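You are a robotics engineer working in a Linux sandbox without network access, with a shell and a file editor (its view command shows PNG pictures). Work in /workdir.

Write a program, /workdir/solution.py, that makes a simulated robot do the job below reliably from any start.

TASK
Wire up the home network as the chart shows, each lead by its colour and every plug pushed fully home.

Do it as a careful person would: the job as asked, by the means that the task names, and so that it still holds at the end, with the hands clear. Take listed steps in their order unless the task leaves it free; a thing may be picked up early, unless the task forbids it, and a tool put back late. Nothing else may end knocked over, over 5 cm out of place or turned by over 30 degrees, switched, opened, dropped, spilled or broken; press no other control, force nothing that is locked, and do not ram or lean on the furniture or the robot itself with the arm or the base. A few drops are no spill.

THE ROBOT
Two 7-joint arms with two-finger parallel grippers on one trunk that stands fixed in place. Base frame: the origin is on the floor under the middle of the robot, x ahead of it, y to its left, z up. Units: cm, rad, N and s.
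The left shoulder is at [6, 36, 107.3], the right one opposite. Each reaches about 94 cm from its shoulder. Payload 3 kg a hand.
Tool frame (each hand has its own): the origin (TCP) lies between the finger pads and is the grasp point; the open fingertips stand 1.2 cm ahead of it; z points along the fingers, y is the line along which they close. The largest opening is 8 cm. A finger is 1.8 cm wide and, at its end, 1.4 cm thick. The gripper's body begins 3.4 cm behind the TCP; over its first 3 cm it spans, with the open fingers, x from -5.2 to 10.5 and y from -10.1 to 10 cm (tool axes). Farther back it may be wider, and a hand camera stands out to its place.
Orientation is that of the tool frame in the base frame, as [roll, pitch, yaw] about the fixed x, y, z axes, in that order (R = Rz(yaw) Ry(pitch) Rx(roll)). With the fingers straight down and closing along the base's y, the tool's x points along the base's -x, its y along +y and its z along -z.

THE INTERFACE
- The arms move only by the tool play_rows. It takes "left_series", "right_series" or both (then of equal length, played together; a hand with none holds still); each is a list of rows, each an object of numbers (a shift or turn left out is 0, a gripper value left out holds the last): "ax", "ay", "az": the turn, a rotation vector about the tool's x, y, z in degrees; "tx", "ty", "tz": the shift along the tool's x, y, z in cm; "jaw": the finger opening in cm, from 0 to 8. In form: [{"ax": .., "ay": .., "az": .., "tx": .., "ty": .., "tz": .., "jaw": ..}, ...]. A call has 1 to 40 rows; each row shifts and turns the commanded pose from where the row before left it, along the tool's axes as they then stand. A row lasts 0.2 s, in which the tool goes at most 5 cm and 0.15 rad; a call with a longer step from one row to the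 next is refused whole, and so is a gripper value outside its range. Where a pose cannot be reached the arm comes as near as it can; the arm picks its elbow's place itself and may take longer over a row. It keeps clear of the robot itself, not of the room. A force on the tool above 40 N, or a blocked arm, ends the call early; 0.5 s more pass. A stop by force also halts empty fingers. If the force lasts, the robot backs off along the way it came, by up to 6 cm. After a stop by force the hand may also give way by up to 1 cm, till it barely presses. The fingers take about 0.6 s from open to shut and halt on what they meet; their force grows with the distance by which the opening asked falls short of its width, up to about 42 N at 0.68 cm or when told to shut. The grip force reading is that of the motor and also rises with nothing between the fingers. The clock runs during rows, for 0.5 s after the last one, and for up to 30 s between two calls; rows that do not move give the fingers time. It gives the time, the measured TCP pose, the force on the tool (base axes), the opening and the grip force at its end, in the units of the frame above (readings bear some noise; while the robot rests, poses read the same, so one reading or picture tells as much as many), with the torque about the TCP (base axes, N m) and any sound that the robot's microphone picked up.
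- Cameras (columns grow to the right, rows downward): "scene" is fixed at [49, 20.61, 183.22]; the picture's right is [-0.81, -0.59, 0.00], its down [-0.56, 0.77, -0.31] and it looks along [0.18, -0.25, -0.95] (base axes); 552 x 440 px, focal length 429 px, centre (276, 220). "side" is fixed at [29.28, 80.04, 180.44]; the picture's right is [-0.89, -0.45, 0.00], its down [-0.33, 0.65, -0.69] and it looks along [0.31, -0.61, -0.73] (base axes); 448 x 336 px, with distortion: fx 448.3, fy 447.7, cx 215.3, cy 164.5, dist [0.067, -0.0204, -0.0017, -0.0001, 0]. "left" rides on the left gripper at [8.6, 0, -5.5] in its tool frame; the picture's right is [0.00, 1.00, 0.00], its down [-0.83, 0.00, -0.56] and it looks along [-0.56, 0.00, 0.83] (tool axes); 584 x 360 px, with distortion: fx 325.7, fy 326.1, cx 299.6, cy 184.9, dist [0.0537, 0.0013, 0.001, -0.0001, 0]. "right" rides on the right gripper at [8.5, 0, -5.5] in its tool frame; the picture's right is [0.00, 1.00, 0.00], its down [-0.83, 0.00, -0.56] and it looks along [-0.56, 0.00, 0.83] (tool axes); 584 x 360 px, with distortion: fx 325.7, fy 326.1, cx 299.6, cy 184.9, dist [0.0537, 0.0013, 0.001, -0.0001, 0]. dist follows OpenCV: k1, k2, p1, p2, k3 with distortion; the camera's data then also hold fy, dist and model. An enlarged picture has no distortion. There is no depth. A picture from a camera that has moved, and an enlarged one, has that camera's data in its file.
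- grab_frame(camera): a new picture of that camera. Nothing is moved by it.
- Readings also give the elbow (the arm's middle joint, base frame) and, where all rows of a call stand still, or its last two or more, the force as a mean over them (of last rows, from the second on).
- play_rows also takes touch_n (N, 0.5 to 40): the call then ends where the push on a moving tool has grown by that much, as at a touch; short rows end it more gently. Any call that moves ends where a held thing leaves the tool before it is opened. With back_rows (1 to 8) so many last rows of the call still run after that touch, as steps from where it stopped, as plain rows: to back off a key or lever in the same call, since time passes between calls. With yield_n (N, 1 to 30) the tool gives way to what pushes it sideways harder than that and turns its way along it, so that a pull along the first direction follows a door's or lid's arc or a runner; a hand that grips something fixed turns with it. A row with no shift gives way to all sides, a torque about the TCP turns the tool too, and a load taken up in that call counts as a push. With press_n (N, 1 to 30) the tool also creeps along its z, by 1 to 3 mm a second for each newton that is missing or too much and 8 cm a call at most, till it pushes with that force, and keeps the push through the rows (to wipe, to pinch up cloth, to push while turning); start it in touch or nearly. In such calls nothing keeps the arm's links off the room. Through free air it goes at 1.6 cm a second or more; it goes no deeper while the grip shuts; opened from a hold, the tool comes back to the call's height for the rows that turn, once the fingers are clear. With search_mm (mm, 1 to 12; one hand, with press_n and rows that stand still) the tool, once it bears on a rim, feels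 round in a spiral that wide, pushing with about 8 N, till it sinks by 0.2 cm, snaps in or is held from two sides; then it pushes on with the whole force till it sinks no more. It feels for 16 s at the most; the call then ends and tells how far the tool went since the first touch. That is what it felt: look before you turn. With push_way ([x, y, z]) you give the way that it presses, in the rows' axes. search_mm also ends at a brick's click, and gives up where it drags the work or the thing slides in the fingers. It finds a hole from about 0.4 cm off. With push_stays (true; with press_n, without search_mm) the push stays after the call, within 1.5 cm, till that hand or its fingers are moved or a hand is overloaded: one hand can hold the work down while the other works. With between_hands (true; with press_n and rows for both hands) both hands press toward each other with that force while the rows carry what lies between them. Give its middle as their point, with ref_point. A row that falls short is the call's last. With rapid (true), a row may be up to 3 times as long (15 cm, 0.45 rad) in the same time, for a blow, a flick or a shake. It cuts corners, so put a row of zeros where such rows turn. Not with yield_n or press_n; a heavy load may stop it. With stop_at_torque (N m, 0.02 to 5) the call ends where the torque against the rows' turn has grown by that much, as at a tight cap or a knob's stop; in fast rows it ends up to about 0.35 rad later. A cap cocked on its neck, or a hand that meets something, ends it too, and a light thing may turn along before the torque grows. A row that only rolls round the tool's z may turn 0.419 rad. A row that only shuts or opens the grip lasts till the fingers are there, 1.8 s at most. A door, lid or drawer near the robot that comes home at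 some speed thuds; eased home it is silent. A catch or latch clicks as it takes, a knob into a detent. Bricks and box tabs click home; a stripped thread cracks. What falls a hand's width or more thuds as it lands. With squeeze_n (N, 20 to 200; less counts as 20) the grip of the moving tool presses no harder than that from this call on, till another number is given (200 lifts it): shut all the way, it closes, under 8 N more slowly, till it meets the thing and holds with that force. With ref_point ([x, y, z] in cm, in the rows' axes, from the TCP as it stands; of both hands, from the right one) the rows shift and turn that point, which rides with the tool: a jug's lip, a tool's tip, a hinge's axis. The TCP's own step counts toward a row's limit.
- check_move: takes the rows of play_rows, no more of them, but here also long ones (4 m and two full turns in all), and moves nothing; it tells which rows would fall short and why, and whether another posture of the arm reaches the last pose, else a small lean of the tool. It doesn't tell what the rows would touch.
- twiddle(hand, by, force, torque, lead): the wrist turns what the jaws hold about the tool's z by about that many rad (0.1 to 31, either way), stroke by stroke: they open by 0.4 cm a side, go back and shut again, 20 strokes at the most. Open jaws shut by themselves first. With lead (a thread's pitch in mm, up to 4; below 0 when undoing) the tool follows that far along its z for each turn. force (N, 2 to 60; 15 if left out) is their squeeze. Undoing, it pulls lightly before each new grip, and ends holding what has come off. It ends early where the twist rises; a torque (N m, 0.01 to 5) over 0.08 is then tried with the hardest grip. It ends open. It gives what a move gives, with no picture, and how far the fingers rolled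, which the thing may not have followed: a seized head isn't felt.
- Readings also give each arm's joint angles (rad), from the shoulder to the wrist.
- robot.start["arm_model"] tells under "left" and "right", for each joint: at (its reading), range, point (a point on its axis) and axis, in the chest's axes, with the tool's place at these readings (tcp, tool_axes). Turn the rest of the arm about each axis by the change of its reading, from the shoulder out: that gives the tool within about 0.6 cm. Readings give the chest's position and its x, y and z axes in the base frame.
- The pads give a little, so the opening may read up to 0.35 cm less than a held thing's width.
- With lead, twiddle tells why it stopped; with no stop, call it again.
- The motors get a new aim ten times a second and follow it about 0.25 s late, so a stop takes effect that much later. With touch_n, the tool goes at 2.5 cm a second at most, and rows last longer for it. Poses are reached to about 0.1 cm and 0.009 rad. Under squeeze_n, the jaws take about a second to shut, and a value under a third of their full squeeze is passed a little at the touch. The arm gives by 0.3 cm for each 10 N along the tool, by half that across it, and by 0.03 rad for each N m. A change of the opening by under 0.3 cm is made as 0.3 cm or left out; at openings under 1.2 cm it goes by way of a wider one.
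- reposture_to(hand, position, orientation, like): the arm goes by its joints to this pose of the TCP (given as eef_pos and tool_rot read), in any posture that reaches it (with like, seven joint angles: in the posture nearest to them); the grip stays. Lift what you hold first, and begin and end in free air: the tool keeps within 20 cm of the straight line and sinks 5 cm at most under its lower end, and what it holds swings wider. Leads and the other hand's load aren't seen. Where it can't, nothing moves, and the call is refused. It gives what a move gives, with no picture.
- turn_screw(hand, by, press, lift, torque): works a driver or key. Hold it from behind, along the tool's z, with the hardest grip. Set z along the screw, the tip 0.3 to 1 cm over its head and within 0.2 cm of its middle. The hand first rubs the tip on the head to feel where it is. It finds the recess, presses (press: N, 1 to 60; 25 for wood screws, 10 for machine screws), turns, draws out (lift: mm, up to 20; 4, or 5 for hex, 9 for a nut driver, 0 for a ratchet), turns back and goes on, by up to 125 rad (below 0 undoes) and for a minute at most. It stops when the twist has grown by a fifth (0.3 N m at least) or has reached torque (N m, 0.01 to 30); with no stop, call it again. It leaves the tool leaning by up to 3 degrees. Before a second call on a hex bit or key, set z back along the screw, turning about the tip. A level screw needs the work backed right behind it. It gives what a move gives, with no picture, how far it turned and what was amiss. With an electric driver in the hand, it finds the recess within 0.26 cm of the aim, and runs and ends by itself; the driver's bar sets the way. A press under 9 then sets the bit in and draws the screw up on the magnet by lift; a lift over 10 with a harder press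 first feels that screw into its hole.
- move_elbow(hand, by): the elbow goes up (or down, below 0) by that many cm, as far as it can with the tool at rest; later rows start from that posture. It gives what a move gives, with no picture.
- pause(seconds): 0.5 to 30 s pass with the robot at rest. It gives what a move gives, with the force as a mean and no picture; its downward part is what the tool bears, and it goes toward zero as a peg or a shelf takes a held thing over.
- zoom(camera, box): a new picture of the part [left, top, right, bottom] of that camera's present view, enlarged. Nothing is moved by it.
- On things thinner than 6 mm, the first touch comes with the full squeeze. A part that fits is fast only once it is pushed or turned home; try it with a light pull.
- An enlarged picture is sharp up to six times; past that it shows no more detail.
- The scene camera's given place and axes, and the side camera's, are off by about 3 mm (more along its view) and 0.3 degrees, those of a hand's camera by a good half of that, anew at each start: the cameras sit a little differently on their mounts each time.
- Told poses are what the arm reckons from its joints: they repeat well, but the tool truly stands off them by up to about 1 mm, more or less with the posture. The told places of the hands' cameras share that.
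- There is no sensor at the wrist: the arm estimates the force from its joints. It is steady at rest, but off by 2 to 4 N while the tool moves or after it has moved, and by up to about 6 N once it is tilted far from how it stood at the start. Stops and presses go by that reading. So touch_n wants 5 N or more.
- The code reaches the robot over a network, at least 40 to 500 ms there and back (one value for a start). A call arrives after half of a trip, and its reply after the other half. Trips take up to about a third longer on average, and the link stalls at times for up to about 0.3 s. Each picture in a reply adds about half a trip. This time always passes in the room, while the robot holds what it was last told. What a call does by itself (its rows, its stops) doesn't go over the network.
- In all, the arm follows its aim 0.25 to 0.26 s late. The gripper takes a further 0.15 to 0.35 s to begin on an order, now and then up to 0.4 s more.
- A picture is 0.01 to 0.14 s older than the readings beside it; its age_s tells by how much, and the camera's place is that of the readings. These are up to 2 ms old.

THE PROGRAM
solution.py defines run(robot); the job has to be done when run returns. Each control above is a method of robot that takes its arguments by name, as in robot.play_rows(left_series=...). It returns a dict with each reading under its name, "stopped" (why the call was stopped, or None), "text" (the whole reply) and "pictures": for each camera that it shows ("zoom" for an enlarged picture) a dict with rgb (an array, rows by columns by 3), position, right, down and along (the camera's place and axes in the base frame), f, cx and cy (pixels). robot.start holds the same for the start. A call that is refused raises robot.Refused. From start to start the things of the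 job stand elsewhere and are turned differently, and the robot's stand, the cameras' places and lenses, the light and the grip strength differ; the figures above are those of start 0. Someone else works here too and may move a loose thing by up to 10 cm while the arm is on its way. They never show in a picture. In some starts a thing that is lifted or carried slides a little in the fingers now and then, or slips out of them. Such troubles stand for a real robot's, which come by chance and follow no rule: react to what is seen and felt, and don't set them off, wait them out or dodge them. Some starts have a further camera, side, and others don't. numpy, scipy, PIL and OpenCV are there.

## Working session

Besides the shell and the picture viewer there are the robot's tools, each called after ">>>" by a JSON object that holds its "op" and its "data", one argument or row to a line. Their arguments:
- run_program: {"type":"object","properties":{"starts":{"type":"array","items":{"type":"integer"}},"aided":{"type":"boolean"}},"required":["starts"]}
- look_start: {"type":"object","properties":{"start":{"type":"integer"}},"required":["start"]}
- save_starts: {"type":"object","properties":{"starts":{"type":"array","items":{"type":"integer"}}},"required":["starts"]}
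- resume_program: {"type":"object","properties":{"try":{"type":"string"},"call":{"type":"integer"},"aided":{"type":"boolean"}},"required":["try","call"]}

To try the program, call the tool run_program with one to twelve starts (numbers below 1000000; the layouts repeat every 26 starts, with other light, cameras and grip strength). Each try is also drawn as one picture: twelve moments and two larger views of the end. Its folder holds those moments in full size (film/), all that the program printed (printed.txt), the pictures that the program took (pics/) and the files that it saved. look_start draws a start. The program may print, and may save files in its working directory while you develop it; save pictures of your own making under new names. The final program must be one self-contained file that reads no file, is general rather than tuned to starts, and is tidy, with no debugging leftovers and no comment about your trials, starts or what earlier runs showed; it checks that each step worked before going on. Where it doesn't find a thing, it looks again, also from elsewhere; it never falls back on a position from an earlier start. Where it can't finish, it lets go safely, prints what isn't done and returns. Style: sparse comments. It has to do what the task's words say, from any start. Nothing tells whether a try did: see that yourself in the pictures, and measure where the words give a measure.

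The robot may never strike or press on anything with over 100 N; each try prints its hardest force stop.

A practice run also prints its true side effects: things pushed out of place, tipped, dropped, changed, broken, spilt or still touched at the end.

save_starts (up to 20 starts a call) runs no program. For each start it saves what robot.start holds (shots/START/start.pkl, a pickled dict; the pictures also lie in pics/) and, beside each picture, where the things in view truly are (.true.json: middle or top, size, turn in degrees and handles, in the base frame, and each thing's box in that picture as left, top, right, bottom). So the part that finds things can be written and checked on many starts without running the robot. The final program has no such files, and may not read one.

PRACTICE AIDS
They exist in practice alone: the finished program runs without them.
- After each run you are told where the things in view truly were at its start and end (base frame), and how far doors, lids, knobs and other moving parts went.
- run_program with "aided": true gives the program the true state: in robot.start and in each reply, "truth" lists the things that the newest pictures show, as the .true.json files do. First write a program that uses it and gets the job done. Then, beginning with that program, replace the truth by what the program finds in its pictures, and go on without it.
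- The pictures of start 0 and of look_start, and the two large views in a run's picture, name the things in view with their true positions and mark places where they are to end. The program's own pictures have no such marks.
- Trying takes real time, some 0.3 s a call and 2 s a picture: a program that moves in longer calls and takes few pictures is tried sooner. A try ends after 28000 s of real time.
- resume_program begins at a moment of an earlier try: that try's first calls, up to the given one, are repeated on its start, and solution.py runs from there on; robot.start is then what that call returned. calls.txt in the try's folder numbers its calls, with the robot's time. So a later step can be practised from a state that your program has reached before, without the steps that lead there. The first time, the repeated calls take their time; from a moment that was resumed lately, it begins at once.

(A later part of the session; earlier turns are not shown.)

```bash
cd /workdir; cat parts/25_chart.py parts/30_leads.py
```

```text
def read_chart(view, bench):
    """The colours of the chart's plug symbols from left to right, or None if they can't be read."""
    behind = view.meet(lattice(*map(np.arange, view.size[::-1]))[..., ::-1], 0, DEVICE_DEPTH + 15)
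    board = (behind[..., 2] > 6) & (np.abs(behind[..., 1] - bench.middle[1]) < 55) & ~view.blind
    grey = view.rgb.mean(2)
    paper = cv2.morphologyEx(grey, cv2.MORPH_CLOSE, disc(10))
    inks = {c: view.masks[c] & board for c in COLOURS[:4]}
    coloured = cv2.dilate(np.any(list(inks.values()), 0).astype(np.uint8), disc(2))
    inks['black'] = (grey < 0.45 * paper) & board & (coloured == 0)
    bulk = {c: cv2.GaussianBlur(ink.astype(np.float32), (0, 0), 2.5) for c, ink in inks.items()}
    spots = [spot[::-1] for c in COLOURS[:4] for spot in peaks(bulk[c])[:5]]
    lines = [symbols_between(a, b, bulk) for a, b in itertools.combinations(spots, 2) if np.linalg.norm(a - b) > 80]
    symbols = max(lines, key=lambda line: sum(strength for strength, _, _ in line), default=[])
    if len(symbols) < len(PORT_KINDS) or min(strength for strength, _, _ in symbols) < 0.4:
        return None
    chart = [colour for _, _, colour in sorted(symbols, key=lambda symbol: -heading_of(view.rays(symbol[1])))]
    return chart if len(set(zip(chart, PORT_KINDS))) == len(COLOURS) else None


def symbols_between(a, b, bulk):
    """Strength, place and colour of each colour's two strongest blots on the line through two places."""
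    track = np.linspace(a - 0.3 * (b - a), b + 0.3 * (b - a), int(1.6 * np.linalg.norm(b - a)))
    profiles = {colour: sample(bulk[colour], track) for colour in COLOURS}
    return [(profiles[colour][i], track[i], colour) for colour in COLOURS for i, in peaks(profiles[colour])[:2]]


def peaks(values, apart=8):
    """Places of the local maxima, the highest first."""
    places = np.argwhere((values == ndimage.maximum_filter(values, apart + 1)) & (values > 0.1))
    kept = []
    for place in places[np.argsort(-values[tuple(places.T)])]:
        if all(np.linalg.norm(place - other) > apart for other in kept):
            kept.append(place)
    return kept


@dataclass
class Plug:
    colour: str
    shape: Shape
    pose: Frame
    misfit: float = 0.0

    @property
    def heading(self):
        return heading_of(self.pose.axes[:, 0])

    @property
    def pitch(self):
        return np.degrees(np.arcsin(self.pose.axes[2, 0]))

    def point(self, ahead):
        """A point on its axis, counted from the front of the body."""
        return self.pose.out(np.multiply.outer(ahead, X))

    @property
    def middle(self):
        return self.point(-self.shape.body / 2)

    @property
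    def tail(self):
        return self.point(-self.shape.body - BOOT)

    def core(self):
        """Corners of the body less its rounding, in its own frame."""
        half = np.array([self.shape.body, self.shape.width, self.shape.height]) / 2 - self.shape.rounding
        return corners(-half, half) - X * self.shape.body / 2


def plug_pose(shape, middle, heading, pitch=0.0, roll=0.0):
    axes = turn(UP, heading) @ turn(Y, -pitch) @ turn(X, roll)
    return Frame(middle + axes[:, 0] * shape.body / 2, axes)


def outline_points(view, plug):
    """Points in the plug's frame that lie a known depth inside its outline in this picture, with those depths."""
    core, shape = plug.core(), plug.shape
    uv, depth = view.project(plug.pose.out(core))
    ring = cv2.convexHull(uv.astype(np.float32), returnPoints=False)[:, 0]
    points = np.concatenate([np.linspace(core[a], core[b], int(np.linalg.norm(uv[a] - uv[b]) * depth[a] / view.focal[0] / 0.2) + 1,
                                         endpoint=False) for a, b in zip(ring, np.roll(ring, -1))])
    seen, far = view.project(plug.pose.out(points))
    ends, near = view.project(plug.point(np.r_[-shape.body - np.linspace(0.2, BOOT + 0.6, 8), np.linspace(0.4, shape.nose - 0.3, 3)]))
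    reach = np.repeat([0.8, 0.65, 0.7], [4, 4, 3]) * view.focal[0] / depth.mean()
    in_front = (np.arange(len(ends)) < 8) | (near < far[:, None])
    points = points[~np.any((np.linalg.norm(seen[:, None] - ends, axis=2) < reach) & in_front, 1)]
    cord = -np.outer(shape.body + BOOT + np.array([0.4, 0.7, 1.0]), X)
    return np.concatenate([points, cord]), np.r_[np.full(len(points), shape.rounding), [CORD_RADIUS] * len(cord)]


def outline_errors(view, plug, outline, swell=0.0):
    points, depths = outline
    inside, seen, hidden = view.inside(plug.colour, plug.pose.out(points))
    return (inside - depths - swell) * seen * np.where(hidden, 0.1, 1), seen


def fit_outline(views, make, prior, start, steps):
    """Fits the plug make(v) to its outlines; the masks may be a little too wide or too narrow."""
    def errors(v):
        plug = make(v[:-1])
        return np.concatenate([outline_errors(view, plug, o, v[-1])[0] for view, o in zip(views, outlines)]
                              + [prior(v[:-1]), v[-1:]])

    v = np.r_[start, 0.0]
    for softness in (0.3, 0.15, 0.08):
        outlines = [outline_points(view, make(v[:-1])) for view in views]
        v = settle(errors, v, np.r_[steps, 0.02], softness)
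    plug = make(v[:-1])
    left, seen = map(np.concatenate, zip(*(outline_errors(view, plug, outline_points(view, plug), v[-1]) for view in views)))
    plug.misfit = np.minimum(np.abs(left[seen]), 0.4).mean() + max(abs(v[-1]) - 0.12, 0) if seen.sum() > 15 else 1.0
    return plug


def fit_plug(views, colour, shape, middle, heading, roll=0.0):
    """Fits a plug that lies on the table or on other cords."""
    def make(v):
        return Plug(colour, shape, plug_pose(shape, v[:3], v[3], v[4], roll))

    def resting(v):
        plug = make(v)
        return [0.4 * (plug.pose.out(plug.core())[:, 2].min() - shape.rounding), 0.012 * v[4]]

    return fit_outline(views, make, resting, np.r_[middle, heading, 0.0], [0.04, 0.04, 0.04, 1.0, 1.0])


def settle(errors, start, steps, softness, rounds=6):
    """Robust Gauss-Newton with derivatives taken over the given steps."""
    v = np.array(start, float)
    for _ in range(rounds):
        now = errors(v)
        slopes = np.array([(errors(v + d) - errors(v - d)) / 2 for d in np.diag(steps)]).T
        weighted = slopes / (1 + (now / softness) ** 2)[:, None]
        move = np.linalg.solve(weighted.T @ slopes + 2e-4 * np.eye(len(v)), -weighted.T @ now)
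        v += steps * move / max(1, np.abs(move).max() / 12)
        if np.abs(move).max() < 0.15:
            break
    return v


def trace_lead(views, colour, bench):
    """Points along a lead's middle line with its radius there, from where the pictures agree."""
    levels = np.arange(0.25, 6.0, 0.2)
    found = []
    for view in views:
        signed = view.depth_map(colour)[0]
        ridge = (signed > -0.1) & (signed >= cv2.dilate(signed, disc(1)) - 0.45) & ~view.unknown(colour)
        uv = np.argwhere(ridge)[:, ::-1]
        if not len(uv):
            continue
        rays = view.rays(uv)
        uv, rays = uv[rays[:, 2] < -0.25], rays[rays[:, 2] < -0.25]
        points = view.pose.origin + rays * ((levels[:, None] - view.pose.origin[2]) / rays[:, 2])[..., None]
        radius = view.inside(colour, points)[0]
        witnesses, doubt, least = np.zeros(radius.shape), np.zeros(radius.shape), radius.copy()
        for other in views:
            if other is not view:
                inside, seen, hidden = other.inside(colour, points)
                seen &= (points[..., 0] < 0) | (inside > 0)
                short = np.clip(0.8 * np.minimum(radius, 0.6) - inside, 0, 0.8)
                doubt += seen * np.where(hidden, np.minimum(short, 0.25), short)
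                witnesses += seen
                least = np.where(seen & ~hidden, np.minimum(least, inside + 0.15), least)
        doubt = np.where(witnesses > 0, doubt / np.maximum(witnesses, 1), 0.27)
        in_device = np.any([box_distance(points, *box) < 0.1 for box in bench.devices], 0)
        cost = doubt + 0.03 * np.abs(levels[:, None] - np.minimum(radius, 0.6)) + in_device
        pick = np.argmin(cost, 0), np.arange(len(uv))
        keep = (cost[pick] < (0.25 if colour == 'black' else 0.35)) & (radius[pick] < 1.3) & (bench.inland(points[pick]) > -5)
        found.append(np.c_[points[pick], np.minimum(radius, least + 0.05)[pick]][keep])
    found = np.concatenate(found) if found else np.zeros((0, 4))
    if len(found) < 10:
        return np.zeros((0, 3)), np.zeros(0)
    tree = cKDTree(found[:, :2])
    seeds = found[np.unique(np.round(found[:, :2] / 0.3), axis=0, return_index=True)[1], :2]
    merged = np.array([np.r_[found[near, :2].mean(0), np.median(found[near, 2]), np.percentile(found[near, 3], 75)]
                       for near in tree.query_ball_point(seeds, 0.35)])
    return merged[:, :3], merged[:, 3]


def true_pieces(points, radii, beside):
    """Which points belong to the lead and not to a speck, a box or the shadow of the things beside."""
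    if not len(points):
        return np.zeros(0, bool)
    pieces = connected_components(neighbour_graph(points[:, :2], 1.0), directed=False)[1]
    apart = cKDTree(beside[:, :2]).query(points[:, :2])[0] > 1.0
    thin = radii < 0.4
    own = [(pieces == p) & apart for p in range(pieces.max() + 1)]
    sized = np.array([part.any() and np.ptp(points[part, :2], axis=0).max() > 1.8 for part in own])
    cord = np.array([(part & thin).sum() > 8 and thin[part].mean() > 0.25 for part in own])
    near_cord = cKDTree(points[cord[pieces], :2]).query(points[:, :2])[0] < 7
    return sized[pieces] & (cord[pieces] | near_cord)


def neighbour_graph(points, reach):
    tree = cKDTree(points)
    return tree.sparse_distance_matrix(tree, reach, output_type='coo_matrix')


def loose_plugs(views, colour, shape, points, radii, taken):
    """Plugs at the thick places of a lead, best fit first, leaving out the taken places."""
    plugs = []
    open_to_try = (radii > 0.42) & np.all([np.linalg.norm(points[:, :2] - place[:2], axis=1) > 1.6 for place in taken], 0)
    bulk = np.array([np.maximum(radii[near] - 0.3, 0).mean() for near in cKDTree(points).query_ball_point(points, 0.9)])
    for _ in range(5):
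        if not open_to_try.any():
            break
        middle = points[np.argmax(bulk * open_to_try)]
        gaps = np.linalg.norm(points[:, :2] - middle[:2], axis=1)
        open_to_try &= gaps > 2.2
        plug = best_plug(views, colour, shape, middle)
        if plug.misfit < 0.15 and all(np.linalg.norm(plug.middle - p) > 1.2 for p in taken + [p.middle for p in plugs]):
            plugs.append(plug)
    return sorted(plugs, key=lambda p: p.misfit)[:2 - len(taken)]


def best_plug(views, colour, shape, middle):
    """Finds the way in which the cord leaves a thick place, then fits the plug there."""
    headings = np.arange(-180, 180, 10.0)
    ahead = np.array([-3.2, -2.6, -2.0, -1.0, 1.0, 2.3, 2.9])
    wanted = np.array([0.25, 0.3, 0.4, 0.5, 0.4, -0.3, -0.6])
    points = middle + ahead[:, None, None] * np.array([along(h) for h in headings])
    cost = np.zeros(len(headings))
    for view in views:
        inside, seen, _ = view.inside(colour, points)
        cost += (seen * np.clip((wanted[:, None] - inside) * np.sign(wanted)[:, None], 0, 0.7)).sum(0)
    views = [view for view in views if view.inside(colour, middle[None])[1][0]]
    return fit_plug(views, colour, shape, middle, headings[np.argmin(cost)]) if views else Plug(colour, shape, Frame(middle), 1.0)
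```

```bash
cd /workdir; cat parts/35_scene.py parts/40_rig.py
```

```text
@dataclass
class Strand:
    """A lead's cord as seen from a free end: its points, and how far each lies behind the plug."""
    points: np.ndarray
    behind: np.ndarray
    thin: np.ndarray

    def ways(self, chosen):
        """The cord's direction toward the free end at the chosen points."""
        close = (np.abs(self.behind - self.behind[chosen, None]) < 1.4) & (
            np.linalg.norm(self.points - self.points[chosen, None], axis=2) < 1.8)
        weights = close * (self.behind - (close @ self.behind / close.sum(1))[:, None])
        return unit(1e-9 - weights @ self.points)


class Scene:
    """The leads as a set of pictures shows them."""

    def __init__(self, views, bench, chart, seated):
        self.views, self.bench = views, bench
        self.shapes = {colour: SHAPES[kind] for colour, kind in zip(chart, PORT_KINDS)}
        self.seated = {i: Plug(chart[i], self.shapes[chart[i]], Frame(bench.ports[i])) for i in seated}
        self.cords, self.radii, self.found = {}, {}, {}
        for view in views:
            bench.mark_murk(view)
        for colour in COLOURS:
            points, radii = trace_lead(views, colour, bench)
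            beside = np.concatenate([np.zeros((0, 3))] + (list(self.cords.values()) if colour == 'black' else []))
            keep = true_pieces(points, radii, beside)
            self.cords[colour], self.radii[colour] = points[keep], radii[keep]

    def anchors(self, colour):
        return [plug for plug in self.seated.values() if plug.colour == colour]

    def plugs(self, colour):
        if colour not in self.found:
            taken = [plug.middle for plug in self.anchors(colour)]
            wanted = len(taken) < 2 and len(self.cords[colour])
            self.found[colour] = loose_plugs(self.views, colour, self.shapes[colour], self.cords[colour],
                                             self.radii[colour], taken) if wanted else []
        return self.found[colour]

    def still_seated(self, port):
        """Whether the port's hole is covered and its lead's cord comes out of it."""
        place = self.bench.ports[port][None]
        for view in self.views:
            in_sight = sample(view.blind.astype(np.float32), view.project(place)[0], 1.0)[0] < 0.1
            if in_sight and port_response(view, place, PORT_KINDS[port], Y)[0] > 0.4:
                return False
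        return np.linalg.norm(self.cords[self.seated[port].colour] - (place - 5 * X), axis=1).min(initial=9) < 3

    def clutter(self, colours):
        """Balls (x, y, z, radius) that cover those leads."""
        balls = [np.zeros((0, 4))]
        for colour in colours:
            balls.append(np.c_[self.cords[colour], np.clip(self.radii[colour], CORD_RADIUS, 0.7)])
            for plug in self.plugs(colour):
                balls.append(np.c_[plug.point(np.arange(-2.0, 0.7, 0.4)), np.full(7, plug.shape.width / 2)])
        return np.concatenate(balls)

    def strand(self, colour, plug=None):
        """The cord from a loose plug on or, with no plug in sight, from the loosest end that shows."""
        points = self.cords[colour]
        graph = neighbour_graph(points[:, :2], 1.2)
        if plug:
            start, first = plug.middle, -plug.shape.body / 2 - BOOT
        else:
            known = [p.middle for p in self.anchors(colour) + self.plugs(colour)] or [points.mean(0)]
            spans = dijkstra(neighbour_graph(points[:, :2], 5.0), False, cKDTree(points).query(known[0])[1])
            start, first = points[np.argmax(np.where(np.isfinite(spans), spans, 0))], 3.0
        behind = first + dijkstra(graph, False, cKDTree(points[:, :2]).query(start[:2])[1])
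        joined = np.isfinite(behind)
        return Strand(points[joined], behind[joined], self.radii[colour][joined] < 0.4)

    def refreshed(self, colour, strand):
        """The part of an earlier strand that these pictures show again."""
        points = self.cords[colour]
        gaps, nearest = cKDTree(strand.points[:, :2]).query(points[:, :2])
        same = gaps < 1.0
        return Strand(points[same], strand.behind[nearest[same]], self.radii[colour][same] < 0.4)

    def clearance(self, poses, points):
        """How near points of the tool frame come to the devices and the seated plugs at each pose."""
        boxes = self.bench.devices + [((8, self.bench.ports[-1, 1], 0), (30, self.bench.ports[0, 1], 18))]
        boxes += [(plug.tail * (1, 1, 0) - 0.8 * Y, plug.pose.origin + (0, 0.8, 0.6)) for plug in self.seated.values()]
        placed = (poses[:, None, :3] + points @ hand_axes(poses).transpose(0, 2, 1)).astype(np.float32)
        low, high = placed.min(1), placed.max(1)
        nearest = np.full(len(poses), 3.0)
        for box in boxes:
            near = np.all((high > np.subtract(box[0], 3)) & (low < np.add(box[1], 3)), 1)
            if near.any():
                nearest[near] = np.minimum(nearest[near], box_distance(placed[near], *box).min(1))
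        return nearest


def rows_along(start, path, step, swing=7.5):
    """Rows that lead the tool from pose to pose, in steps of at most step cm and swing degrees."""
    rows = []
    for a, b in zip([start] + list(path), path):
        count = int(np.ceil(max(np.linalg.norm((b - a)[:3]) / step, np.linalg.norm((b - a)[3:]) / swing, 1)))
        frames = [hand_frame(pose) for pose in np.linspace(a, b, count + 1)]
        for old, new in zip(frames, frames[1:]):
            change = old.inverse() @ new
            values = np.r_[change.origin, Rotation.from_matrix(change.axes).as_rotvec(degrees=True)]
            rows.append(dict(zip(('tx', 'ty', 'tz', 'ax', 'ay', 'az'), values.tolist())))
        rows.append({})
    return rows


class Rig:
    """Both arms and their cameras, with poses in the world frame."""

    def __init__(self, robot):
        self.robot = robot
        self.world = Frame()
        self.reading = robot.start
        self.sounds = ''
        self.headings = dict.fromkeys(HANDS, 0.0)
        self.eyes = {hand: Frame() for hand in HANDS}
        chest = Frame(robot.start['chest position'], np.transpose(robot.start['chest axes']))
        self.shoulders = {hand: chest.out(robot.start['arm_model'][hand]['point'][1]) for hand in HANDS}

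    def frame(self, hand):
        axes = Rotation.from_euler('xyz', self.reading[hand + '_tool_rot']).as_matrix()
        return self.world.inverse() @ Frame(self.reading[hand + '_eef_pos'], axes)

    def pose(self, hand):
        return hand_pose(self.frame(hand), self.headings[hand])

    def shoulder(self, hand):
        return self.world.into(self.shoulders[hand])

    def width(self, hand):
        return self.reading[hand + '_width']

    def play(self, series, **options):
        self.reading = self.robot.play_rows(**{hand + '_series': rows for hand, rows in series.items()}, **options)
        self.sounds += str(self.reading.get('heard') or '')
        return not self.reading['stopped'] and 'out of reach' not in self.reading['text']

    def move(self, paths, step=4.0, jaws=None, **options):
        """Leads each hand through its poses and tells whether all went through."""
        series = {hand: rows_along(self.pose(hand), path, step) for hand, path in paths.items()}
        for hand, jaw in (jaws or {}).items():
            series[hand][0]['jaw'] = float(jaw)
        count = max(map(len, series.values()))
        series = {hand: rows + [{}] * (count - len(rows)) for hand, rows in series.items()}
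        for part in np.array_split(np.arange(count), -(-count // 20)):
            done = self.play({hand: [rows[i] for i in part] for hand, rows in series.items()}, **options)
            self.headings = {hand: self.pose(hand)[3] for hand in HANDS}
            if not done:
                return False
        return True

    def set_jaw(self, hand, opening):
        self.play({hand: [{'jaw': float(opening)}]})

    def awkward(self, hand):
        """Whether the elbow has swung far to one side."""
        return abs(self.reading[hand + '_joint angles'][2]) > 1.1

    def reposture(self, hand, pose):
        """Goes to the pose with the elbow up, as at the start."""
        goal = self.world @ hand_frame(pose)
        try:
            self.reading = self.robot.reposture_to(hand=hand, position=goal.origin.tolist(), like=self.robot.start[hand + '_joint angles'],
                                                   orientation=Rotation.from_matrix(goal.axes).as_euler('xyz').tolist())
            self.headings[hand] = pose[3]
        except self.robot.Refused:
            pass

    def passable(self, hand, path):
        rows = [row for row in rows_along(self.pose(hand), path, 30, 30) if row]
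        return 'every row is in reach' in self.robot.check_move(**{hand + '_series': rows})['text']

    def look(self, hand):
        view = View(self.robot.grab_frame(camera=hand)['pictures'][hand], self.world)
        view.hand = hand
        view.pose = view.pose @ self.eyes[hand]
        view.mark_fingers(self.frame(hand), self.width(hand))
        return view

    def look_from(self, middle, stations):
        """Pictures from both hands, held either side of the middle at each (ahead, apart, height, tilt)."""
        views = []
        for ahead, apart, height, tilt in stations:
            self.move({hand: [np.r_[middle + (ahead, SIDES[hand] * apart, height), 0, tilt, 0]] for hand in HANDS})
            views += [self.look(hand) for hand in HANDS]
        return views
```

```bash
cd /workdir; cat parts/50_plan.py
```

```text
@dataclass
class Grip:
    """A way to take hold of a lead: by a plug's body or, with a strand, by its cord."""
    cost: float
    hand: str
    pose: np.ndarray
    opening: float
    colour: str
    port: int
    plug: Plug = None
    strand: Strand = None
    behind: float = 0.0
    flip: float = 0.0
    skew: float = 0.0
    direct: bool = False


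def shell(boxes, spacing):
    """Points all over the faces of boxes."""
    points = []
    for low, high in boxes:
        grid = lattice(*(np.linspace(a, b, int((b - a) / spacing) + 2) for a, b in zip(low, high))).reshape(-1, 3)
        points.append(grid[box_distance(grid, low, high) > -1e-6])
    return np.concatenate(points)


def hand_points(opening):
    return np.concatenate([shell(finger_boxes(opening), 1.5), shell(HAND_BOXES, 1.5), shell([WRIST_BOX], 3), CAMERA_CORNERS])


def tip_drop(tilt):
    """How far the fingertips reach below the TCP."""
    return 1.2 * np.cos(np.radians(tilt)) + 0.9 * np.abs(np.sin(np.radians(tilt)))


def beyond(value, limit):
    return np.maximum(value - limit, 0)


def finger_room(poses, openings, balls, counted=True):
    """How far the balls keep from where the fingers come down, and from the gap between them."""
    offsets = balls[:, :2] - poses[:, None, :2]
    cos, sin = (f(np.radians(poses[:, 3:4])) for f in (np.cos, np.sin))
    ahead = np.abs(offsets[..., 0] * cos + offsets[..., 1] * sin - 0.15) - 1.15
    aside = np.abs(offsets[..., 1] * cos - offsets[..., 0] * sin) - openings[:, None] / 2
    counted = counted & (balls[:, 2] + balls[:, 3] > (poses[:, 2] - tip_drop(poses[:, 4]))[:, None] + 0.2)
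    return [np.where(counted, np.maximum(ahead, aside - thick) - balls[:, 3], 3).min(1, initial=3) for thick in (1.4, 0)]


class Planner:
    """Weighs the ways to take hold of a lead, and where to lay it down."""

    def __init__(self, rig, scene, misses):
        self.rig, self.scene, self.misses = rig, scene, misses
        self.bench = scene.bench

    def strain(self, hand, poses):
        """The cost of holding these poses: nothing well within the arm's reach, endless beyond it."""
        wrist = poses[:, :3] - WRIST_LENGTH * hand_axes(poses)[:, :, 2] - self.rig.shoulder(hand)
        stretch = np.linalg.norm(wrist, axis=1)
        twist = SIDES[hand] * (poses[:, 3] - heading_of(wrist))
        cost = 0.01 * stretch + 0.25 * beyond(stretch, 74) + 0.06 * beyond(twist, 100) + 0.08 * beyond(-SIDES[hand] * wrist[:, 1], 42)
        return np.where((stretch < 79.5) & (twist < 122) & (twist > -185), cost, np.inf)

    def crowding(self, poses, openings, margin):
        """The cost of coming near the devices and the seated plugs, and of trying again what has missed."""
        clear = np.zeros(len(poses))
        for opening in np.unique(openings):
            clear[openings == opening] = self.scene.clearance(poses[openings == opening], hand_points(opening))
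        cost = np.where(clear > margin, 2.5 * beyond(margin + 0.5, clear), np.inf)
        for miss in self.misses:
            cost += 2.5 * np.exp(-(((poses - miss) / (1.5, 1.5, 9, 25, 25, 9)) ** 2).sum(1))
        return cost

    def seat_pose(self, port, held):
        """The hand's pose with the held plug home in the port."""
        return hand_pose(Frame(self.bench.ports[port]) @ held.inverse(), 0)

    def body_grips(self, plug, port):
        tilts, backs, gaps = lattice((0, 10, 15, 20, 25, 30), (1.9, 2.2, 2.5, 2.8), (0.7, 1.1, 1.6)).reshape(-1, 3).T
        tilts = np.minimum(tilts + plug.pitch, 31)
        places = plug.point(-backs)
        heights = np.maximum(places[:, 2] + 0.8, tip_drop(tilts) + TIP_GAP)
        poses = np.c_[places[:, :2], heights, np.full(len(tilts), plug.heading), tilts, np.zeros(len(tilts))]
        openings = plug.shape.width + gaps
        own = self.scene.clutter([plug.colour])
        own = own[box_distance(plug.pose.into(own[:, :3]), (-8, -1.5, -3), (2, 1.5, 3)) > 0]
        balls = np.concatenate([own, self.scene.clutter(c for c in COLOURS if c != plug.colour)])
        landing, between = finger_room(poses, openings, balls)
        cameras = poses[:, None, :3] + CAMERA_CORNERS @ hand_axes(poses).transpose(0, 2, 1)
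        under_camera = cKDTree(balls[:, :3]).query(cameras)[0].min(1)
        cost = (self.crowding(poses, openings, 0.4) + 5 * beyond(0.35, landing) + 12 * beyond(0.1, between)
                + 2 * beyond(1.0, under_camera) + 0.03 * np.abs(tilts - 12) + np.abs(backs - 2.1) + 2 * beyond(1.3, gaps) ** 2
                + 0.06 * beyond(abs(plug.pitch), 8) + 2 * beyond(0.5, self.bench.inland(places)))
        seats = np.array([self.seat_pose(port, hand_frame(pose).inverse() @ plug.pose) for pose in poses])
        seating = self.crowding(seats, np.full(len(seats), plug.shape.width + 1.0), 0.25)
        grips = []
        for hand, direct in itertools.product(HANDS, (True, False)):
            total = cost + self.strain(hand, poses) + (seating + self.strain(hand, seats) if direct else DETOUR)
            best = np.argmin(total)
            grips.append(Grip(total[best], hand, poses[best], openings[best], plug.colour, port, plug, direct=direct))
        return grips

    def pinches(self, colour, strand, plug, port):
        farthest = CORD_LENGTH - (14 if self.scene.anchors(colour) else 5)
        usable = np.flatnonzero(strand.thin & (strand.behind > 0.6) & (strand.behind < farthest) & (strand.points[:, 2] < 5)
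                                & (self.bench.inland(strand.points) > 0.3))
        chosen = usable[np.unique(np.round(np.log(strand.behind[usable] + 2) / 0.13), return_index=True)[1]]
        if not len(chosen):
            return []
        spots, skews, flips, tilts = lattice(np.arange(len(chosen)), (-66, -56, -45, -32, -17, 0, 17, 32, 45, 56, 66),
                                             (0, 180), (5, 15, 25)).reshape(-1, 4).T
        places, behind, ways = strand.points[chosen][spots], strand.behind[chosen][spots], strand.ways(chosen)[spots]
        heights = tip_drop(tilts) + np.maximum(places[:, 2] - 1.1, 0)
        poses = np.c_[places[:, :2], heights, wrap(heading_of(ways) + skews + flips), tilts, np.zeros(len(tilts))]
        slant = np.radians(np.abs(skews))
        openings = np.minimum((1.8 * np.sin(slant) + 1.6) / np.cos(slant), 8.0)
        own = np.c_[strand.points, np.where(strand.thin, CORD_RADIUS, 0.6)]
        balls = np.concatenate([own, self.scene.clutter(c for c in COLOURS if c != colour)])
        counted = np.ones((len(poses), len(balls)), bool)
        counted[:, :len(own)] = (np.abs(strand.behind - behind[:, None]) > 5) | (strand.behind < -0.9)
        landing, between = finger_room(poses, openings, balls, counted)
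        cost = (DETOUR + 0.22 * behind + 0.03 * np.abs(skews) + 0.12 * beyond(np.abs(skews), 45) + 0.02 * tilts + 0.004 * flips
                + 0.008 * np.abs(poses[:, 3]) + 8 * beyond(0.4, landing) + 12 * beyond(0.2, between) + 4 * np.abs(ways[:, 2]))
        hopeful = np.minimum(*(self.strain(hand, poses) for hand in HANDS)) + cost < 25
        cost[~hopeful] = np.inf
        cost[hopeful] += self.crowding(poses[hopeful], openings[hopeful], 0.4) if hopeful.any() else 0
        grips = []
        for hand in HANDS:
            total = cost + self.strain(hand, poses)
            best = np.argmin(total)
            grips.append(Grip(total[best], hand, poses[best], openings[best], colour, port, plug, strand,
                              behind[best], flips[best], skews[best]))
        return grips

    def resting_pose(self, grip):
        """Where to let go, so that the plug comes to lie in the open and within reach of a hand that reaches its port."""
        natural = wrap(grip.plug.heading if grip.plug else grip.pose[3] + grip.flip - grip.skew)
        stiff = 1 / (1 + (grip.behind / 8) ** 2)
        xs, ys, shares = lattice(np.arange(-24, -9, 1.0), grip.pose[1] + np.arange(-24, 25, 1.5), (0.35, 0.55, 0.8)).reshape(-1, 3).T
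        pointing = np.clip(natural, -110, 110) * shares
        headings = grip.pose[3] - grip.skew + stiff * (pointing - natural)
        tilt = grip.pose[4]
        poses = np.c_[xs, ys, np.full(len(xs), tip_drop(tilt) + 0.6), headings, np.full(len(xs), tilt), np.zeros(len(xs))]
        places = poses[:, :3] * (1, 1, 0)
        length = grip.behind + 2.5 if grip.strand else 0.9
        end = grip.plug.middle if grip.plug else grip.strand.points[np.argmin(grip.strand.behind)]
        sprung = np.array([along(h) for h in pointing + 0.4 * (natural - pointing)])
        ways = unit(stiff * sprung + (1 - stiff) * unit(end * (1, 1, 0) - places + 1e-6))
        middles = places + length * ways
        balls = self.scene.clutter(c for c in COLOURS if c != grip.colour)
        gaps = cKDTree(balls[:, :2]).query(np.stack([middles - 1.2 * ways, middles + 0.5 * ways], 1)[..., :2])[0].min(1)
        later = np.c_[middles[:, :2], np.full(len(xs), 1.5), heading_of(ways), np.full(len(xs), 15), np.zeros(len(xs))]
        seat = np.r_[self.bench.ports[grip.port] + (-2.2, 0, 0.9), 0, 15, 0][None]
        cost = (self.strain(grip.hand, poses) + np.minimum(*(self.strain(h, later) + self.strain(h, seat) for h in HANDS)).clip(0, 12)
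                + 1.2 * beyond(3.5, gaps) + 0.08 * np.linalg.norm(places[:, :2] - grip.pose[:2], axis=1)
                + 0.02 * np.abs(middles[:, 1] - seat[0, 1]) + 0.7 * beyond(middles[:, 0], -13)
                + 1.0 * beyond(8, self.bench.inland(middles)) + 0.8 * beyond(7, self.bench.inland(places)) + 1.5 * shares)
        for anchor in self.scene.anchors(grip.colour):
            cost += 2 * beyond(np.linalg.norm(places - anchor.tail, axis=1), CORD_LENGTH - 5 - grip.behind)
        best = np.argsort(cost)[:60]
        best = best[np.argmin(cost[best] + self.crowding(poses[best], np.full(len(best), 3.0), 0.6))]
        under = balls[np.linalg.norm(balls[:, :2] - poses[best, :2], axis=1) < 3.2]
        return poses[best] + np.r_[0, 0, (under[:, 2] + under[:, 3] - 0.4).max(initial=0), 0, 0, 0]

    def passage(self, start, goal, height, load):
        """A path over the top from start to goal, at the given height or as much above it as the devices ask for."""
        tilts = [min(pose[4], 12) if abs(start[3] - goal[3]) > 50 else pose[4] for pose in (start, goal)]
        for level, draw_back in itertools.product(height + np.arange(0, 12, 2.0), (False, True)):
            path = [changed(start, z=level), changed(start, x=min(start[0], -12) if draw_back else start[0], z=level, tilt=tilts[0]),
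                    changed(goal, z=level, tilt=tilts[1]), changed(goal, z=level)]
            poses = np.concatenate([np.linspace(a, b, 12) for a, b in zip(path, path[1:])])
            margin = min(1.0, self.scene.clearance(np.array([path[0], path[-1]]), load).min() - 0.1)
            if self.scene.clearance(poses, load).min() > max(margin, 0.3):
                break
        return path + [goal]
```

```bash
cd /workdir; cat parts/60_job.py; cat dev/dbg.py
```

```text
# Camera stations: ahead of a middle, to either side of it, height, tilt.
SURVEY = ((-8, 27, 25, 8), (-8, 38, 15, 18), (-8, 15, 15, 18))
CHART_STATIONS = ((-25, 15, 40, 32), (-18, 20, 34, 36), (-30, 15, 45, 28))
OVERVIEW = ((-22, 15, 26, -7), (-27, 26, 24, -12), (-14, 36, 28, -14))
# Where the overview's middle goes when nothing could be found to take.
ELSEWHERE = ((0, 0, 0), (-7, 9, 0), (5, -9, 2), (-9, -5, -5), (3, 5, -4))
MOST_STEPS = 60


class Job:
    def __init__(self, robot):
        self.rig = Rig(robot)
        self.bench = None
        self.chart = None
        self.seated = set()
        self.setbacks = dict.fromkeys(COLOURS, 0)
        self.misses = []

    def survey(self):
        """Finds the ports and makes the row frame the world."""
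        rig = self.rig
        ahead, level = lead_area([View(picture, Frame()) for picture in rig.robot.start['pictures'].values()])
        views = []
        for shift in (0, -8, 6):
            views += rig.look_from(np.array([ahead + shift, 0, level]), SURVEY)
            ports = find_ports(views, level)
            if ports is not None:
                break
        else:
            raise Stuck('the ports were not found')
        rig.world, ports, rig.eyes = calibrate(views, ports)
        middle = (ports[0] + ports[-1]) / 2 * Y
        chart_views = rig.look_from(middle, CHART_STATIONS[:1])
        views = rig.look_from(middle, OVERVIEW)
        self.bench = Bench(ports, views)
        self.chart = self.agreed_chart(chart_views)
        return views

    def agreed_chart(self, views):
        charts = []
        for station in CHART_STATIONS[1:] + (None,):
            charts += filter(None, (read_chart(view, self.bench) for view in views))
            for chart in charts:
                if charts.count(chart) > 1:
                    return chart
            views = self.rig.look_from(self.bench.middle, [station]) if station else []
        raise Stuck('the chart could not be read')

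    def scene(self, views):
        return Scene(views, self.bench, self.chart, self.seated)

    def open_ports(self, colour):
        return [i for i, c in enumerate(self.chart) if c == colour and i not in self.seated]

    def free_ends(self, scene, colour):
        """Each loose plug of a lead with its port; the plug is None where it doesn't show."""
        ports, plugs = self.open_ports(colour), sorted(scene.plugs(colour), key=lambda plug: -plug.middle[1])
        if len(plugs) == 1 and len(ports) == 2 and plugs[0].middle[1] < scene.cords[colour][:, 1].mean():
            ports.reverse()
        return list(zip(plugs + [None], ports))

    def choose(self, scene):
        """The cheapest next grip. Leads near the devices go first, since plugged leads would cover them."""
        planner = Planner(self.rig, scene, self.misses)
        waits = {c: 2.5 * self.setbacks[c] - scene.cords[c][:, 0].mean() - 9 * len(scene.anchors(c))
                 for c in COLOURS if self.open_ports(c) and len(scene.cords[c])}
        best, least = None, np.inf
        for colour in sorted(waits, key=waits.get):
            for plug, port in self.free_ends(scene, colour) if waits[colour] < least else []:
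                grip = self.best_grip(planner, colour, plug, port)
                travel = abs(plug.middle[1] - self.bench.ports[port, 1]) if plug else 40
                rank = waits[colour] + 0.3 * grip.cost + 3 * beyond(grip.cost, 9.5) + 0.03 * travel if grip else np.inf
                if rank < least:
                    best, least = grip, rank
        return best

    def best_grip(self, planner, colour, plug, port, strand=None):
        """The cheapest grip on that end of a lead which the arm can get to."""
        grips = planner.body_grips(plug, port) if plug and strand is None else []
        if not any(grip.direct and grip.cost < DETOUR for grip in grips):
            grips += planner.pinches(colour, strand or planner.scene.strand(colour, plug), plug, port)
        for grip in grips:
            grip.cost += 0 if grip.direct else self.setbacks[colour]
        for grip in sorted(grips, key=lambda grip: grip.cost):
            if np.isfinite(grip.cost) and self.rig.passable(grip.hand, self.route(planner, grip)):
                return grip
        return None

    def route(self, planner, grip):
        path = [changed(grip.pose, z=14, tilt=0), changed(grip.pose, z=8), grip.pose]
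        if grip.direct:
            seat = planner.seat_pose(grip.port, hand_frame(grip.pose).inverse() @ grip.plug.pose)
            path += [changed(grip.pose, z=9, tilt=10), changed(seat, x=-7, z=9, tilt=10), seat]
        return path

    def parked(self, hand):
        return np.r_[-16, self.rig.shoulder(hand)[1] + 18 * SIDES[hand], 28, 0, -10, 0]

    def close_up(self, grip):
        """Two pictures from just above the grip; the hand stays over it."""
        rig, hand = self.rig, grip.hand
        aside = along(grip.pose[3] + 90)
        aside *= 7 * np.sign(aside @ (rig.shoulder(hand) - grip.pose[:3]))
        first = changed(grip.pose + np.r_[aside, 0, 0, 0], z=14, tilt=0)
        paths = {h: [first if h == hand else self.parked(h)] for h in HANDS}
        for h in HANDS:
            if rig.pose(h)[2] < 13:
                paths[h].insert(0, changed(rig.pose(h), z=14, tilt=0))
        rig.move(paths, jaws={hand: 8})
        views = [rig.look(hand)]
        rig.move({hand: [changed(grip.pose, z=14, tilt=0), changed(grip.pose, z=grip.pose[2] + 7)]})
        return self.scene(views + [rig.look(hand)])

    def confirm(self, grip):
        """Looks closely and plans the grip anew, since the lead may have been moved."""
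        for _ in range(3):
            near = self.close_up(grip)
            planner, earlier = Planner(self.rig, near, self.misses), grip
            if grip.strand:
                grip = self.best_grip(planner, grip.colour, grip.plug, grip.port, near.refreshed(grip.colour, grip.strand))
            else:
                plugs = sorted(near.plugs(grip.colour), key=lambda plug: np.linalg.norm(plug.middle - earlier.plug.middle))
                found = plugs and np.linalg.norm(plugs[0].middle - grip.plug.middle) < 6
                grip = self.best_grip(planner, grip.colour, plugs[0], grip.port) if found else None
            if grip is None:
                return None
            if grip.hand == earlier.hand and np.linalg.norm((grip.pose - earlier.pose)[:2]) < 4.5:
                return grip
        return None

    def take(self, grip, planner):
        """Closes the fingers on the lead and tells whether they hold it."""
        rig, hand, pose = self.rig, grip.hand, grip.pose
        above = changed(pose, z=pose[2] + 7)
        path = [above] if abs(rig.pose(hand)[3] - pose[3]) < 20 else planner.passage(rig.pose(hand), above, above[2], hand_points(8))
        if not rig.move({hand: path + [changed(pose, z=pose[2] + 2.2)]}, 3.0, {hand: grip.opening}):
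            return False
        on_table = pose[2] < tip_drop(pose[4]) + 0.3
        if rig.move({hand: [changed(pose, z=pose[2] + 0.4 * on_table)]}, 0.5, touch_n=8) and on_table:
            rig.move({hand: [changed(pose, z=tip_drop(pose[4]) - 0.6)]}, 0.12, touch_n=6)
        if rig.pose(hand)[2] > pose[2] + (0.6 if grip.strand is None else 0.45):
            return False
        if rig.reading['stopped']:
            rig.move({hand: [changed(pose, z=rig.pose(hand)[2] + (0.04 if grip.strand else TIP_GAP))]})
        rig.set_jaw(hand, 0)
        return self.holds(grip)

    def holds(self, grip):
        width = self.rig.width(grip.hand)
        return 0.1 < width < 1.5 if grip.strand else abs(width + 0.1 - grip.plug.shape.width) < 0.2

    def let_go(self, hand):
        """Opens the fingers a little and lifts them clear."""
        rig = self.rig
        rig.set_jaw(hand, min(max(rig.width(hand) + 1.2, 2.2), 8))
        pose = rig.pose(hand)
        clear = pose + np.r_[-1.0 * along(pose[3]), 0, 0, 0]
        rig.move({hand: [changed(clear, z=pose[2] + 3), changed(clear, z=max(pose[2] + 3, 11)), changed(clear, z=max(pose[2] + 3, 15), tilt=0)]}, 2.5)

    def lay_down(self, grip, planner):
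        rig, hand = self.rig, grip.hand
        start, goal = rig.pose(hand), planner.resting_pose(grip)
        balls = planner.scene.clutter(c for c in COLOURS if c != grip.colour)
        on_the_way = cKDTree(np.linspace(start[:2], goal[:2], 20)).query(balls[:, :2])[0] < 4
        height = max(tip_drop(start[4]) + (balls[on_the_way, 2] + 1.3).max(initial=1.5), start[2] + 0.5, goal[2])
        rig.move({hand: planner.passage(start, goal, height, hand_points(1.5))}, 1.8)

    def plug_in(self, grip, planner):
        """Carries the plug to its port and pushes it home."""
        rig, hand = self.rig, grip.hand
        tool = rig.frame(hand)
        way = unit(tool.axes.T @ grip.plug.pose.axes[:, 0] * (1, 0, 1))
        held = Frame(tool.into(grip.plug.pose.origin) * (1, 0, 1), np.c_[way, Y, np.cross(way, Y)])
        seat = planner.seat_pose(grip.port, held)
        nose = grip.plug.shape.nose
        load = np.concatenate([hand_points(1.5), held.out(shell([((-3, -0.7, -0.6), (nose, 0.7, 0.6))], 1.5))])
        before = changed(seat, x=seat[0] - nose - 2.5)
        if grip.plug.pose.origin[0] > -nose and grip.plug.pose.origin[2] > PORT_HEIGHT - 1:
            rig.move({hand: [rig.pose(hand) - np.r_[(nose + 1) * X, 0, 0, 0]]}, 0.5)
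        rig.look(hand)
        if not rig.move({hand: planner.passage(rig.pose(hand), before, 8.0, load)}, 2.5) or not self.holds(grip):
            return False
        rig.look(hand)
        for search in (4, 8):
            rig.sounds = ''
            rig.move({hand: [changed(seat, x=seat[0] - nose - 0.6)]}, 0.5, touch_n=8)
            way = rig.frame(hand).axes.T @ X
            rig.play({hand: [{}] * 5}, press_n=25, search_mm=search, push_way=way.tolist())
            rig.look(hand)
            if rig.sounds.rfind('snap') > rig.sounds.rfind('pop'):
                return True
            rig.move({hand: [changed(rig.pose(hand), x=before[0]), before]}, 1.0)
            rig.look(hand)
            if not self.holds(grip):
                break
        return False

    def step(self, grip, scene):
        colour = grip.colour
        self.setbacks[colour] += 1
        grip = self.confirm(grip)
        if grip is None:
            return
        planner = Planner(self.rig, scene, self.misses)
        if not self.take(grip, planner):
            self.misses.append(grip.pose)
        elif grip.direct and self.plug_in(grip, planner):
            self.seated.add(grip.port)
            self.setbacks[colour] = 0
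        elif self.rig.width(grip.hand) > 0.1:
            self.lay_down(grip, planner)
        self.let_go(grip.hand)

    def mend_postures(self):
        for hand in filter(self.rig.awkward, HANDS):
            self.rig.move({h: [self.parked(h)] for h in HANDS})
            self.rig.reposture(hand, self.parked(hand))

    def overview(self, shift):
        rig = self.rig
        rig.move({hand: [changed(rig.pose(hand), z=max(rig.pose(hand)[2], 22), tilt=0)] for hand in HANDS}, jaws=dict.fromkeys(HANDS, 8))
        self.mend_postures()
        return rig.look_from(self.bench.middle + shift, OVERVIEW)

    def carry_out(self):
        views, fruitless = self.survey(), 0
        for _ in range(MOST_STEPS):
            scene = self.scene(views)
            if not all(map(scene.still_seated, self.seated)):
                self.seated = set(filter(scene.still_seated, self.seated))
                scene = self.scene(views)
            if len(self.seated) == len(PORT_KINDS):
                return
            self.mend_postures()
            grip = self.choose(scene)
            fruitless = 0 if grip else fruitless + 1
            if fruitless == len(ELSEWHERE):
                raise Stuck('no way was found to take hold of the remaining leads')
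            if grip:
                self.step(grip, scene)
            views = self.overview(ELSEWHERE[fruitless])
        raise Stuck('too many attempts failed')


def run(robot):
    job = Job(robot)
    try:
        job.carry_out()
    except Stuck as trouble:
        print('Not done:', trouble)
import pickle, time, traceback
np.set_printoptions(precision=2, suppress=True, linewidth=250)
_S = dict(n=0, truth={}, t0=time.time(), steps=[], scenes=[])
_log = open('log.txt', 'w')
def log(*a): print(*a, file=_log, flush=True)
def _dump(): pickle.dump({k: _S[k] for k in _S if k in ('scenes', 'looks', 'cal')}, open('dbg.pkl', 'wb'))
_S['looks'] = {}
def _fr(f): return (f.origin, f.axes)
class _Robot:
    def __init__(s, r): s.r = r; s.start = r.start; s.Refused = r.Refused
    def __getattr__(s, name):
        def f(**k):
            _S['n'] += 1
            out = getattr(s.r, name)(**k)
            _S['last'] = out
            return out
        return f
def _truth(rig):
    o = []
    for t in _S['last'].get('truth') or []:
        if 'plug' in t['name']:
            o.append((t['name'].split()[0], rig.world.into(t['centre']), wrap(t['yaw'] + 90), t['tilt'], np.array(t['foot_top_z']) - rig.world.origin[2]))
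    return o
def _wrap(cls, name, after=None, before=None):
    old = getattr(cls, name)
    def new(self, *a, **k):
        if before: before(self, *a, **k)
        r = old(self, *a, **k)
        if after: after(self, r, *a, **k)
        return r
    setattr(cls, name, new)
def _play(rig, r, series, **o):
    L = rig.reading
    if len(series) == 1 or not r:
        for h in series:
            log('   #%d t%.0f' % (_S['n'], L['time_s']), h[0], len(series[h]), rig.pose(h), 'w', L[h + '_width'], 'F', np.array(L[h + '_contact_force']).round(0), {k: v for k, v in o.items() if k != 'push_way'} or '', (L['stopped'] or '')[:60 if 'touch_n' in o else 160], 'SHORT' * ('out of reach' in L['text']), L.get('heard') or '',
                'q%.1f,%.1f,%.1f' % tuple(L[h + '_joint angles'][:3]))
    if 'search_mm' in o: log('      TEXT', [l for l in L['text'].splitlines() if 'touch' in l or 'search' in l or 'felt' in l])
_wrap(Rig, 'play', _play)
def _look(rig, v, hand):
    v.n = _S['n']; v.truth = _truth(rig)
    _S['looks'][v.n] = dict(hand=hand, tool=_fr(rig.frame(hand)), width=rig.width(hand), truth=v.truth, raw=_S['last'].get('truth'))
    if rig.width(hand) < 2:
        T = [t for t in v.truth if np.linalg.norm(t[1] - rig.frame(hand).origin) < 5]
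        log('   #%d inhand' % v.n, [(t[0], t[1], t[1] - rig.frame(hand).origin, t[2], t[3]) for t in T])
_wrap(Rig, 'look', _look)
_wrap(Rig, 'passable', lambda rig, r, hand, path: r or log('   impassable', hand, path[2], _S['last']['text'][:200].replace('\n', ' ')))
def _scene(job, sc, views):
    _S['cal'] = dict(row=_fr(job.rig.world), places=job.bench.ports, eyes={h: _fr(e) for h, e in job.rig.eyes.items()}, table=job.bench.table, chart=job.chart, shoulders=job.rig.shoulders)
    _S['scenes'].append(dict(views=[v.n for v in views], seated=set(job.seated), setbacks=dict(job.setbacks), misses=list(job.misses)))
    T = {(t[0], tuple(t[1].round(0))): t for v in views for t in v.truth}
    o = []
    for c in COLOURS:
        for p in sc.plugs(c):
            m = p.point((p.shape.nose - p.shape.body - BOOT) / 2)
            t = min([t for t in T.values() if t[0] == c], key=lambda t: np.linalg.norm(t[1] - m), default=None)
            e = (m - t[1]) @ turn(UP, t[2]) if t else np.zeros(3)
            eh, ep = (wrap(p.heading - t[2]), abs(p.pitch) - abs(90 - t[3])) if t else (0, 0)
            bad = np.abs(e).max() > (0.5 if len(views) > 2 else 0.25) or abs(eh) > 8 or abs(ep) > 7
            o.append('%s(%.0f,%.0f,%.1f h%.0f p%.0f m%.2f%s)' % (c[:3], *p.middle, p.heading, p.pitch, p.misfit, ' ERR %.1f,%.1f,%.1f,%.0f,%.0f' % (*e, eh, ep) if bad else ''))
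    missing = [(t[0], t[1].round(0)) for t in T.values() if len(views) > 2 and not any(np.linalg.norm(p.middle - t[1]) < 2 for p in sc.plugs(t[0]) + sc.anchors(t[0]))]
    log('SCENE' if len(views) > 2 else '  near', len(_S['scenes']) - 1, '#%d' % views[0].n, 'r%.0f' % (time.time() - _S['t0']), sorted(job.seated), ' '.join(o), ('MISSING', missing) if missing else '')
    _dump()
_wrap(Job, 'scene', _scene)
def _g(g): return g and '%s %s port%d %s cost%.1f %s open%.1f behind%.1f flip%d' % (g.colour, 'direct' if g.direct else 'pinch' if g.strand else 'body', g.port, g.hand, g.cost, g.pose[:5].round(1), g.opening, g.behind, g.flip)
_wrap(Job, 'choose', lambda j, r, *a: log('  CHOOSE', _g(r)))
_wrap(Job, 'confirm', lambda j, r, *a: (log('  CONFIRM', _g(r)), _S['steps'].append(' %s%s' % (r.colour[:3], r.port if r.direct else '~') if r else ' ?')))
_wrap(Job, 'take', lambda j, r, *a: (log('  TAKE', r), r or _S['steps'].append('!take')))
_wrap(Job, 'plug_in', lambda j, r, *a: (log('  PLUGIN', r), r or _S['steps'].append('!plug')))
_wrap(Planner, 'resting_pose', lambda j, r, *a: log('  REST', r))
_wrap(Rig, 'reposture', lambda rig, r, hand, pose: (log('  REPOSTURE', hand, np.array(rig.reading[hand + '_joint angles']), _S['last']['text'][:100].replace('\n', ' ')), _S['steps'].append(' Q')))
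_wrap(Scene, 'still_seated', lambda s, r, port: r or (log('  UNSEATED', port), _S['steps'].append(' U%d' % port)))
_run = run
def run(robot):
    try:
        _run(_Robot(robot))
    except Exception:
        log(traceback.format_exc()); print(traceback.format_exc()[-500:])
    _dump()
    print(''.join(_S['steps']), 'real %.0f' % (time.time() - _S['t0']))
```

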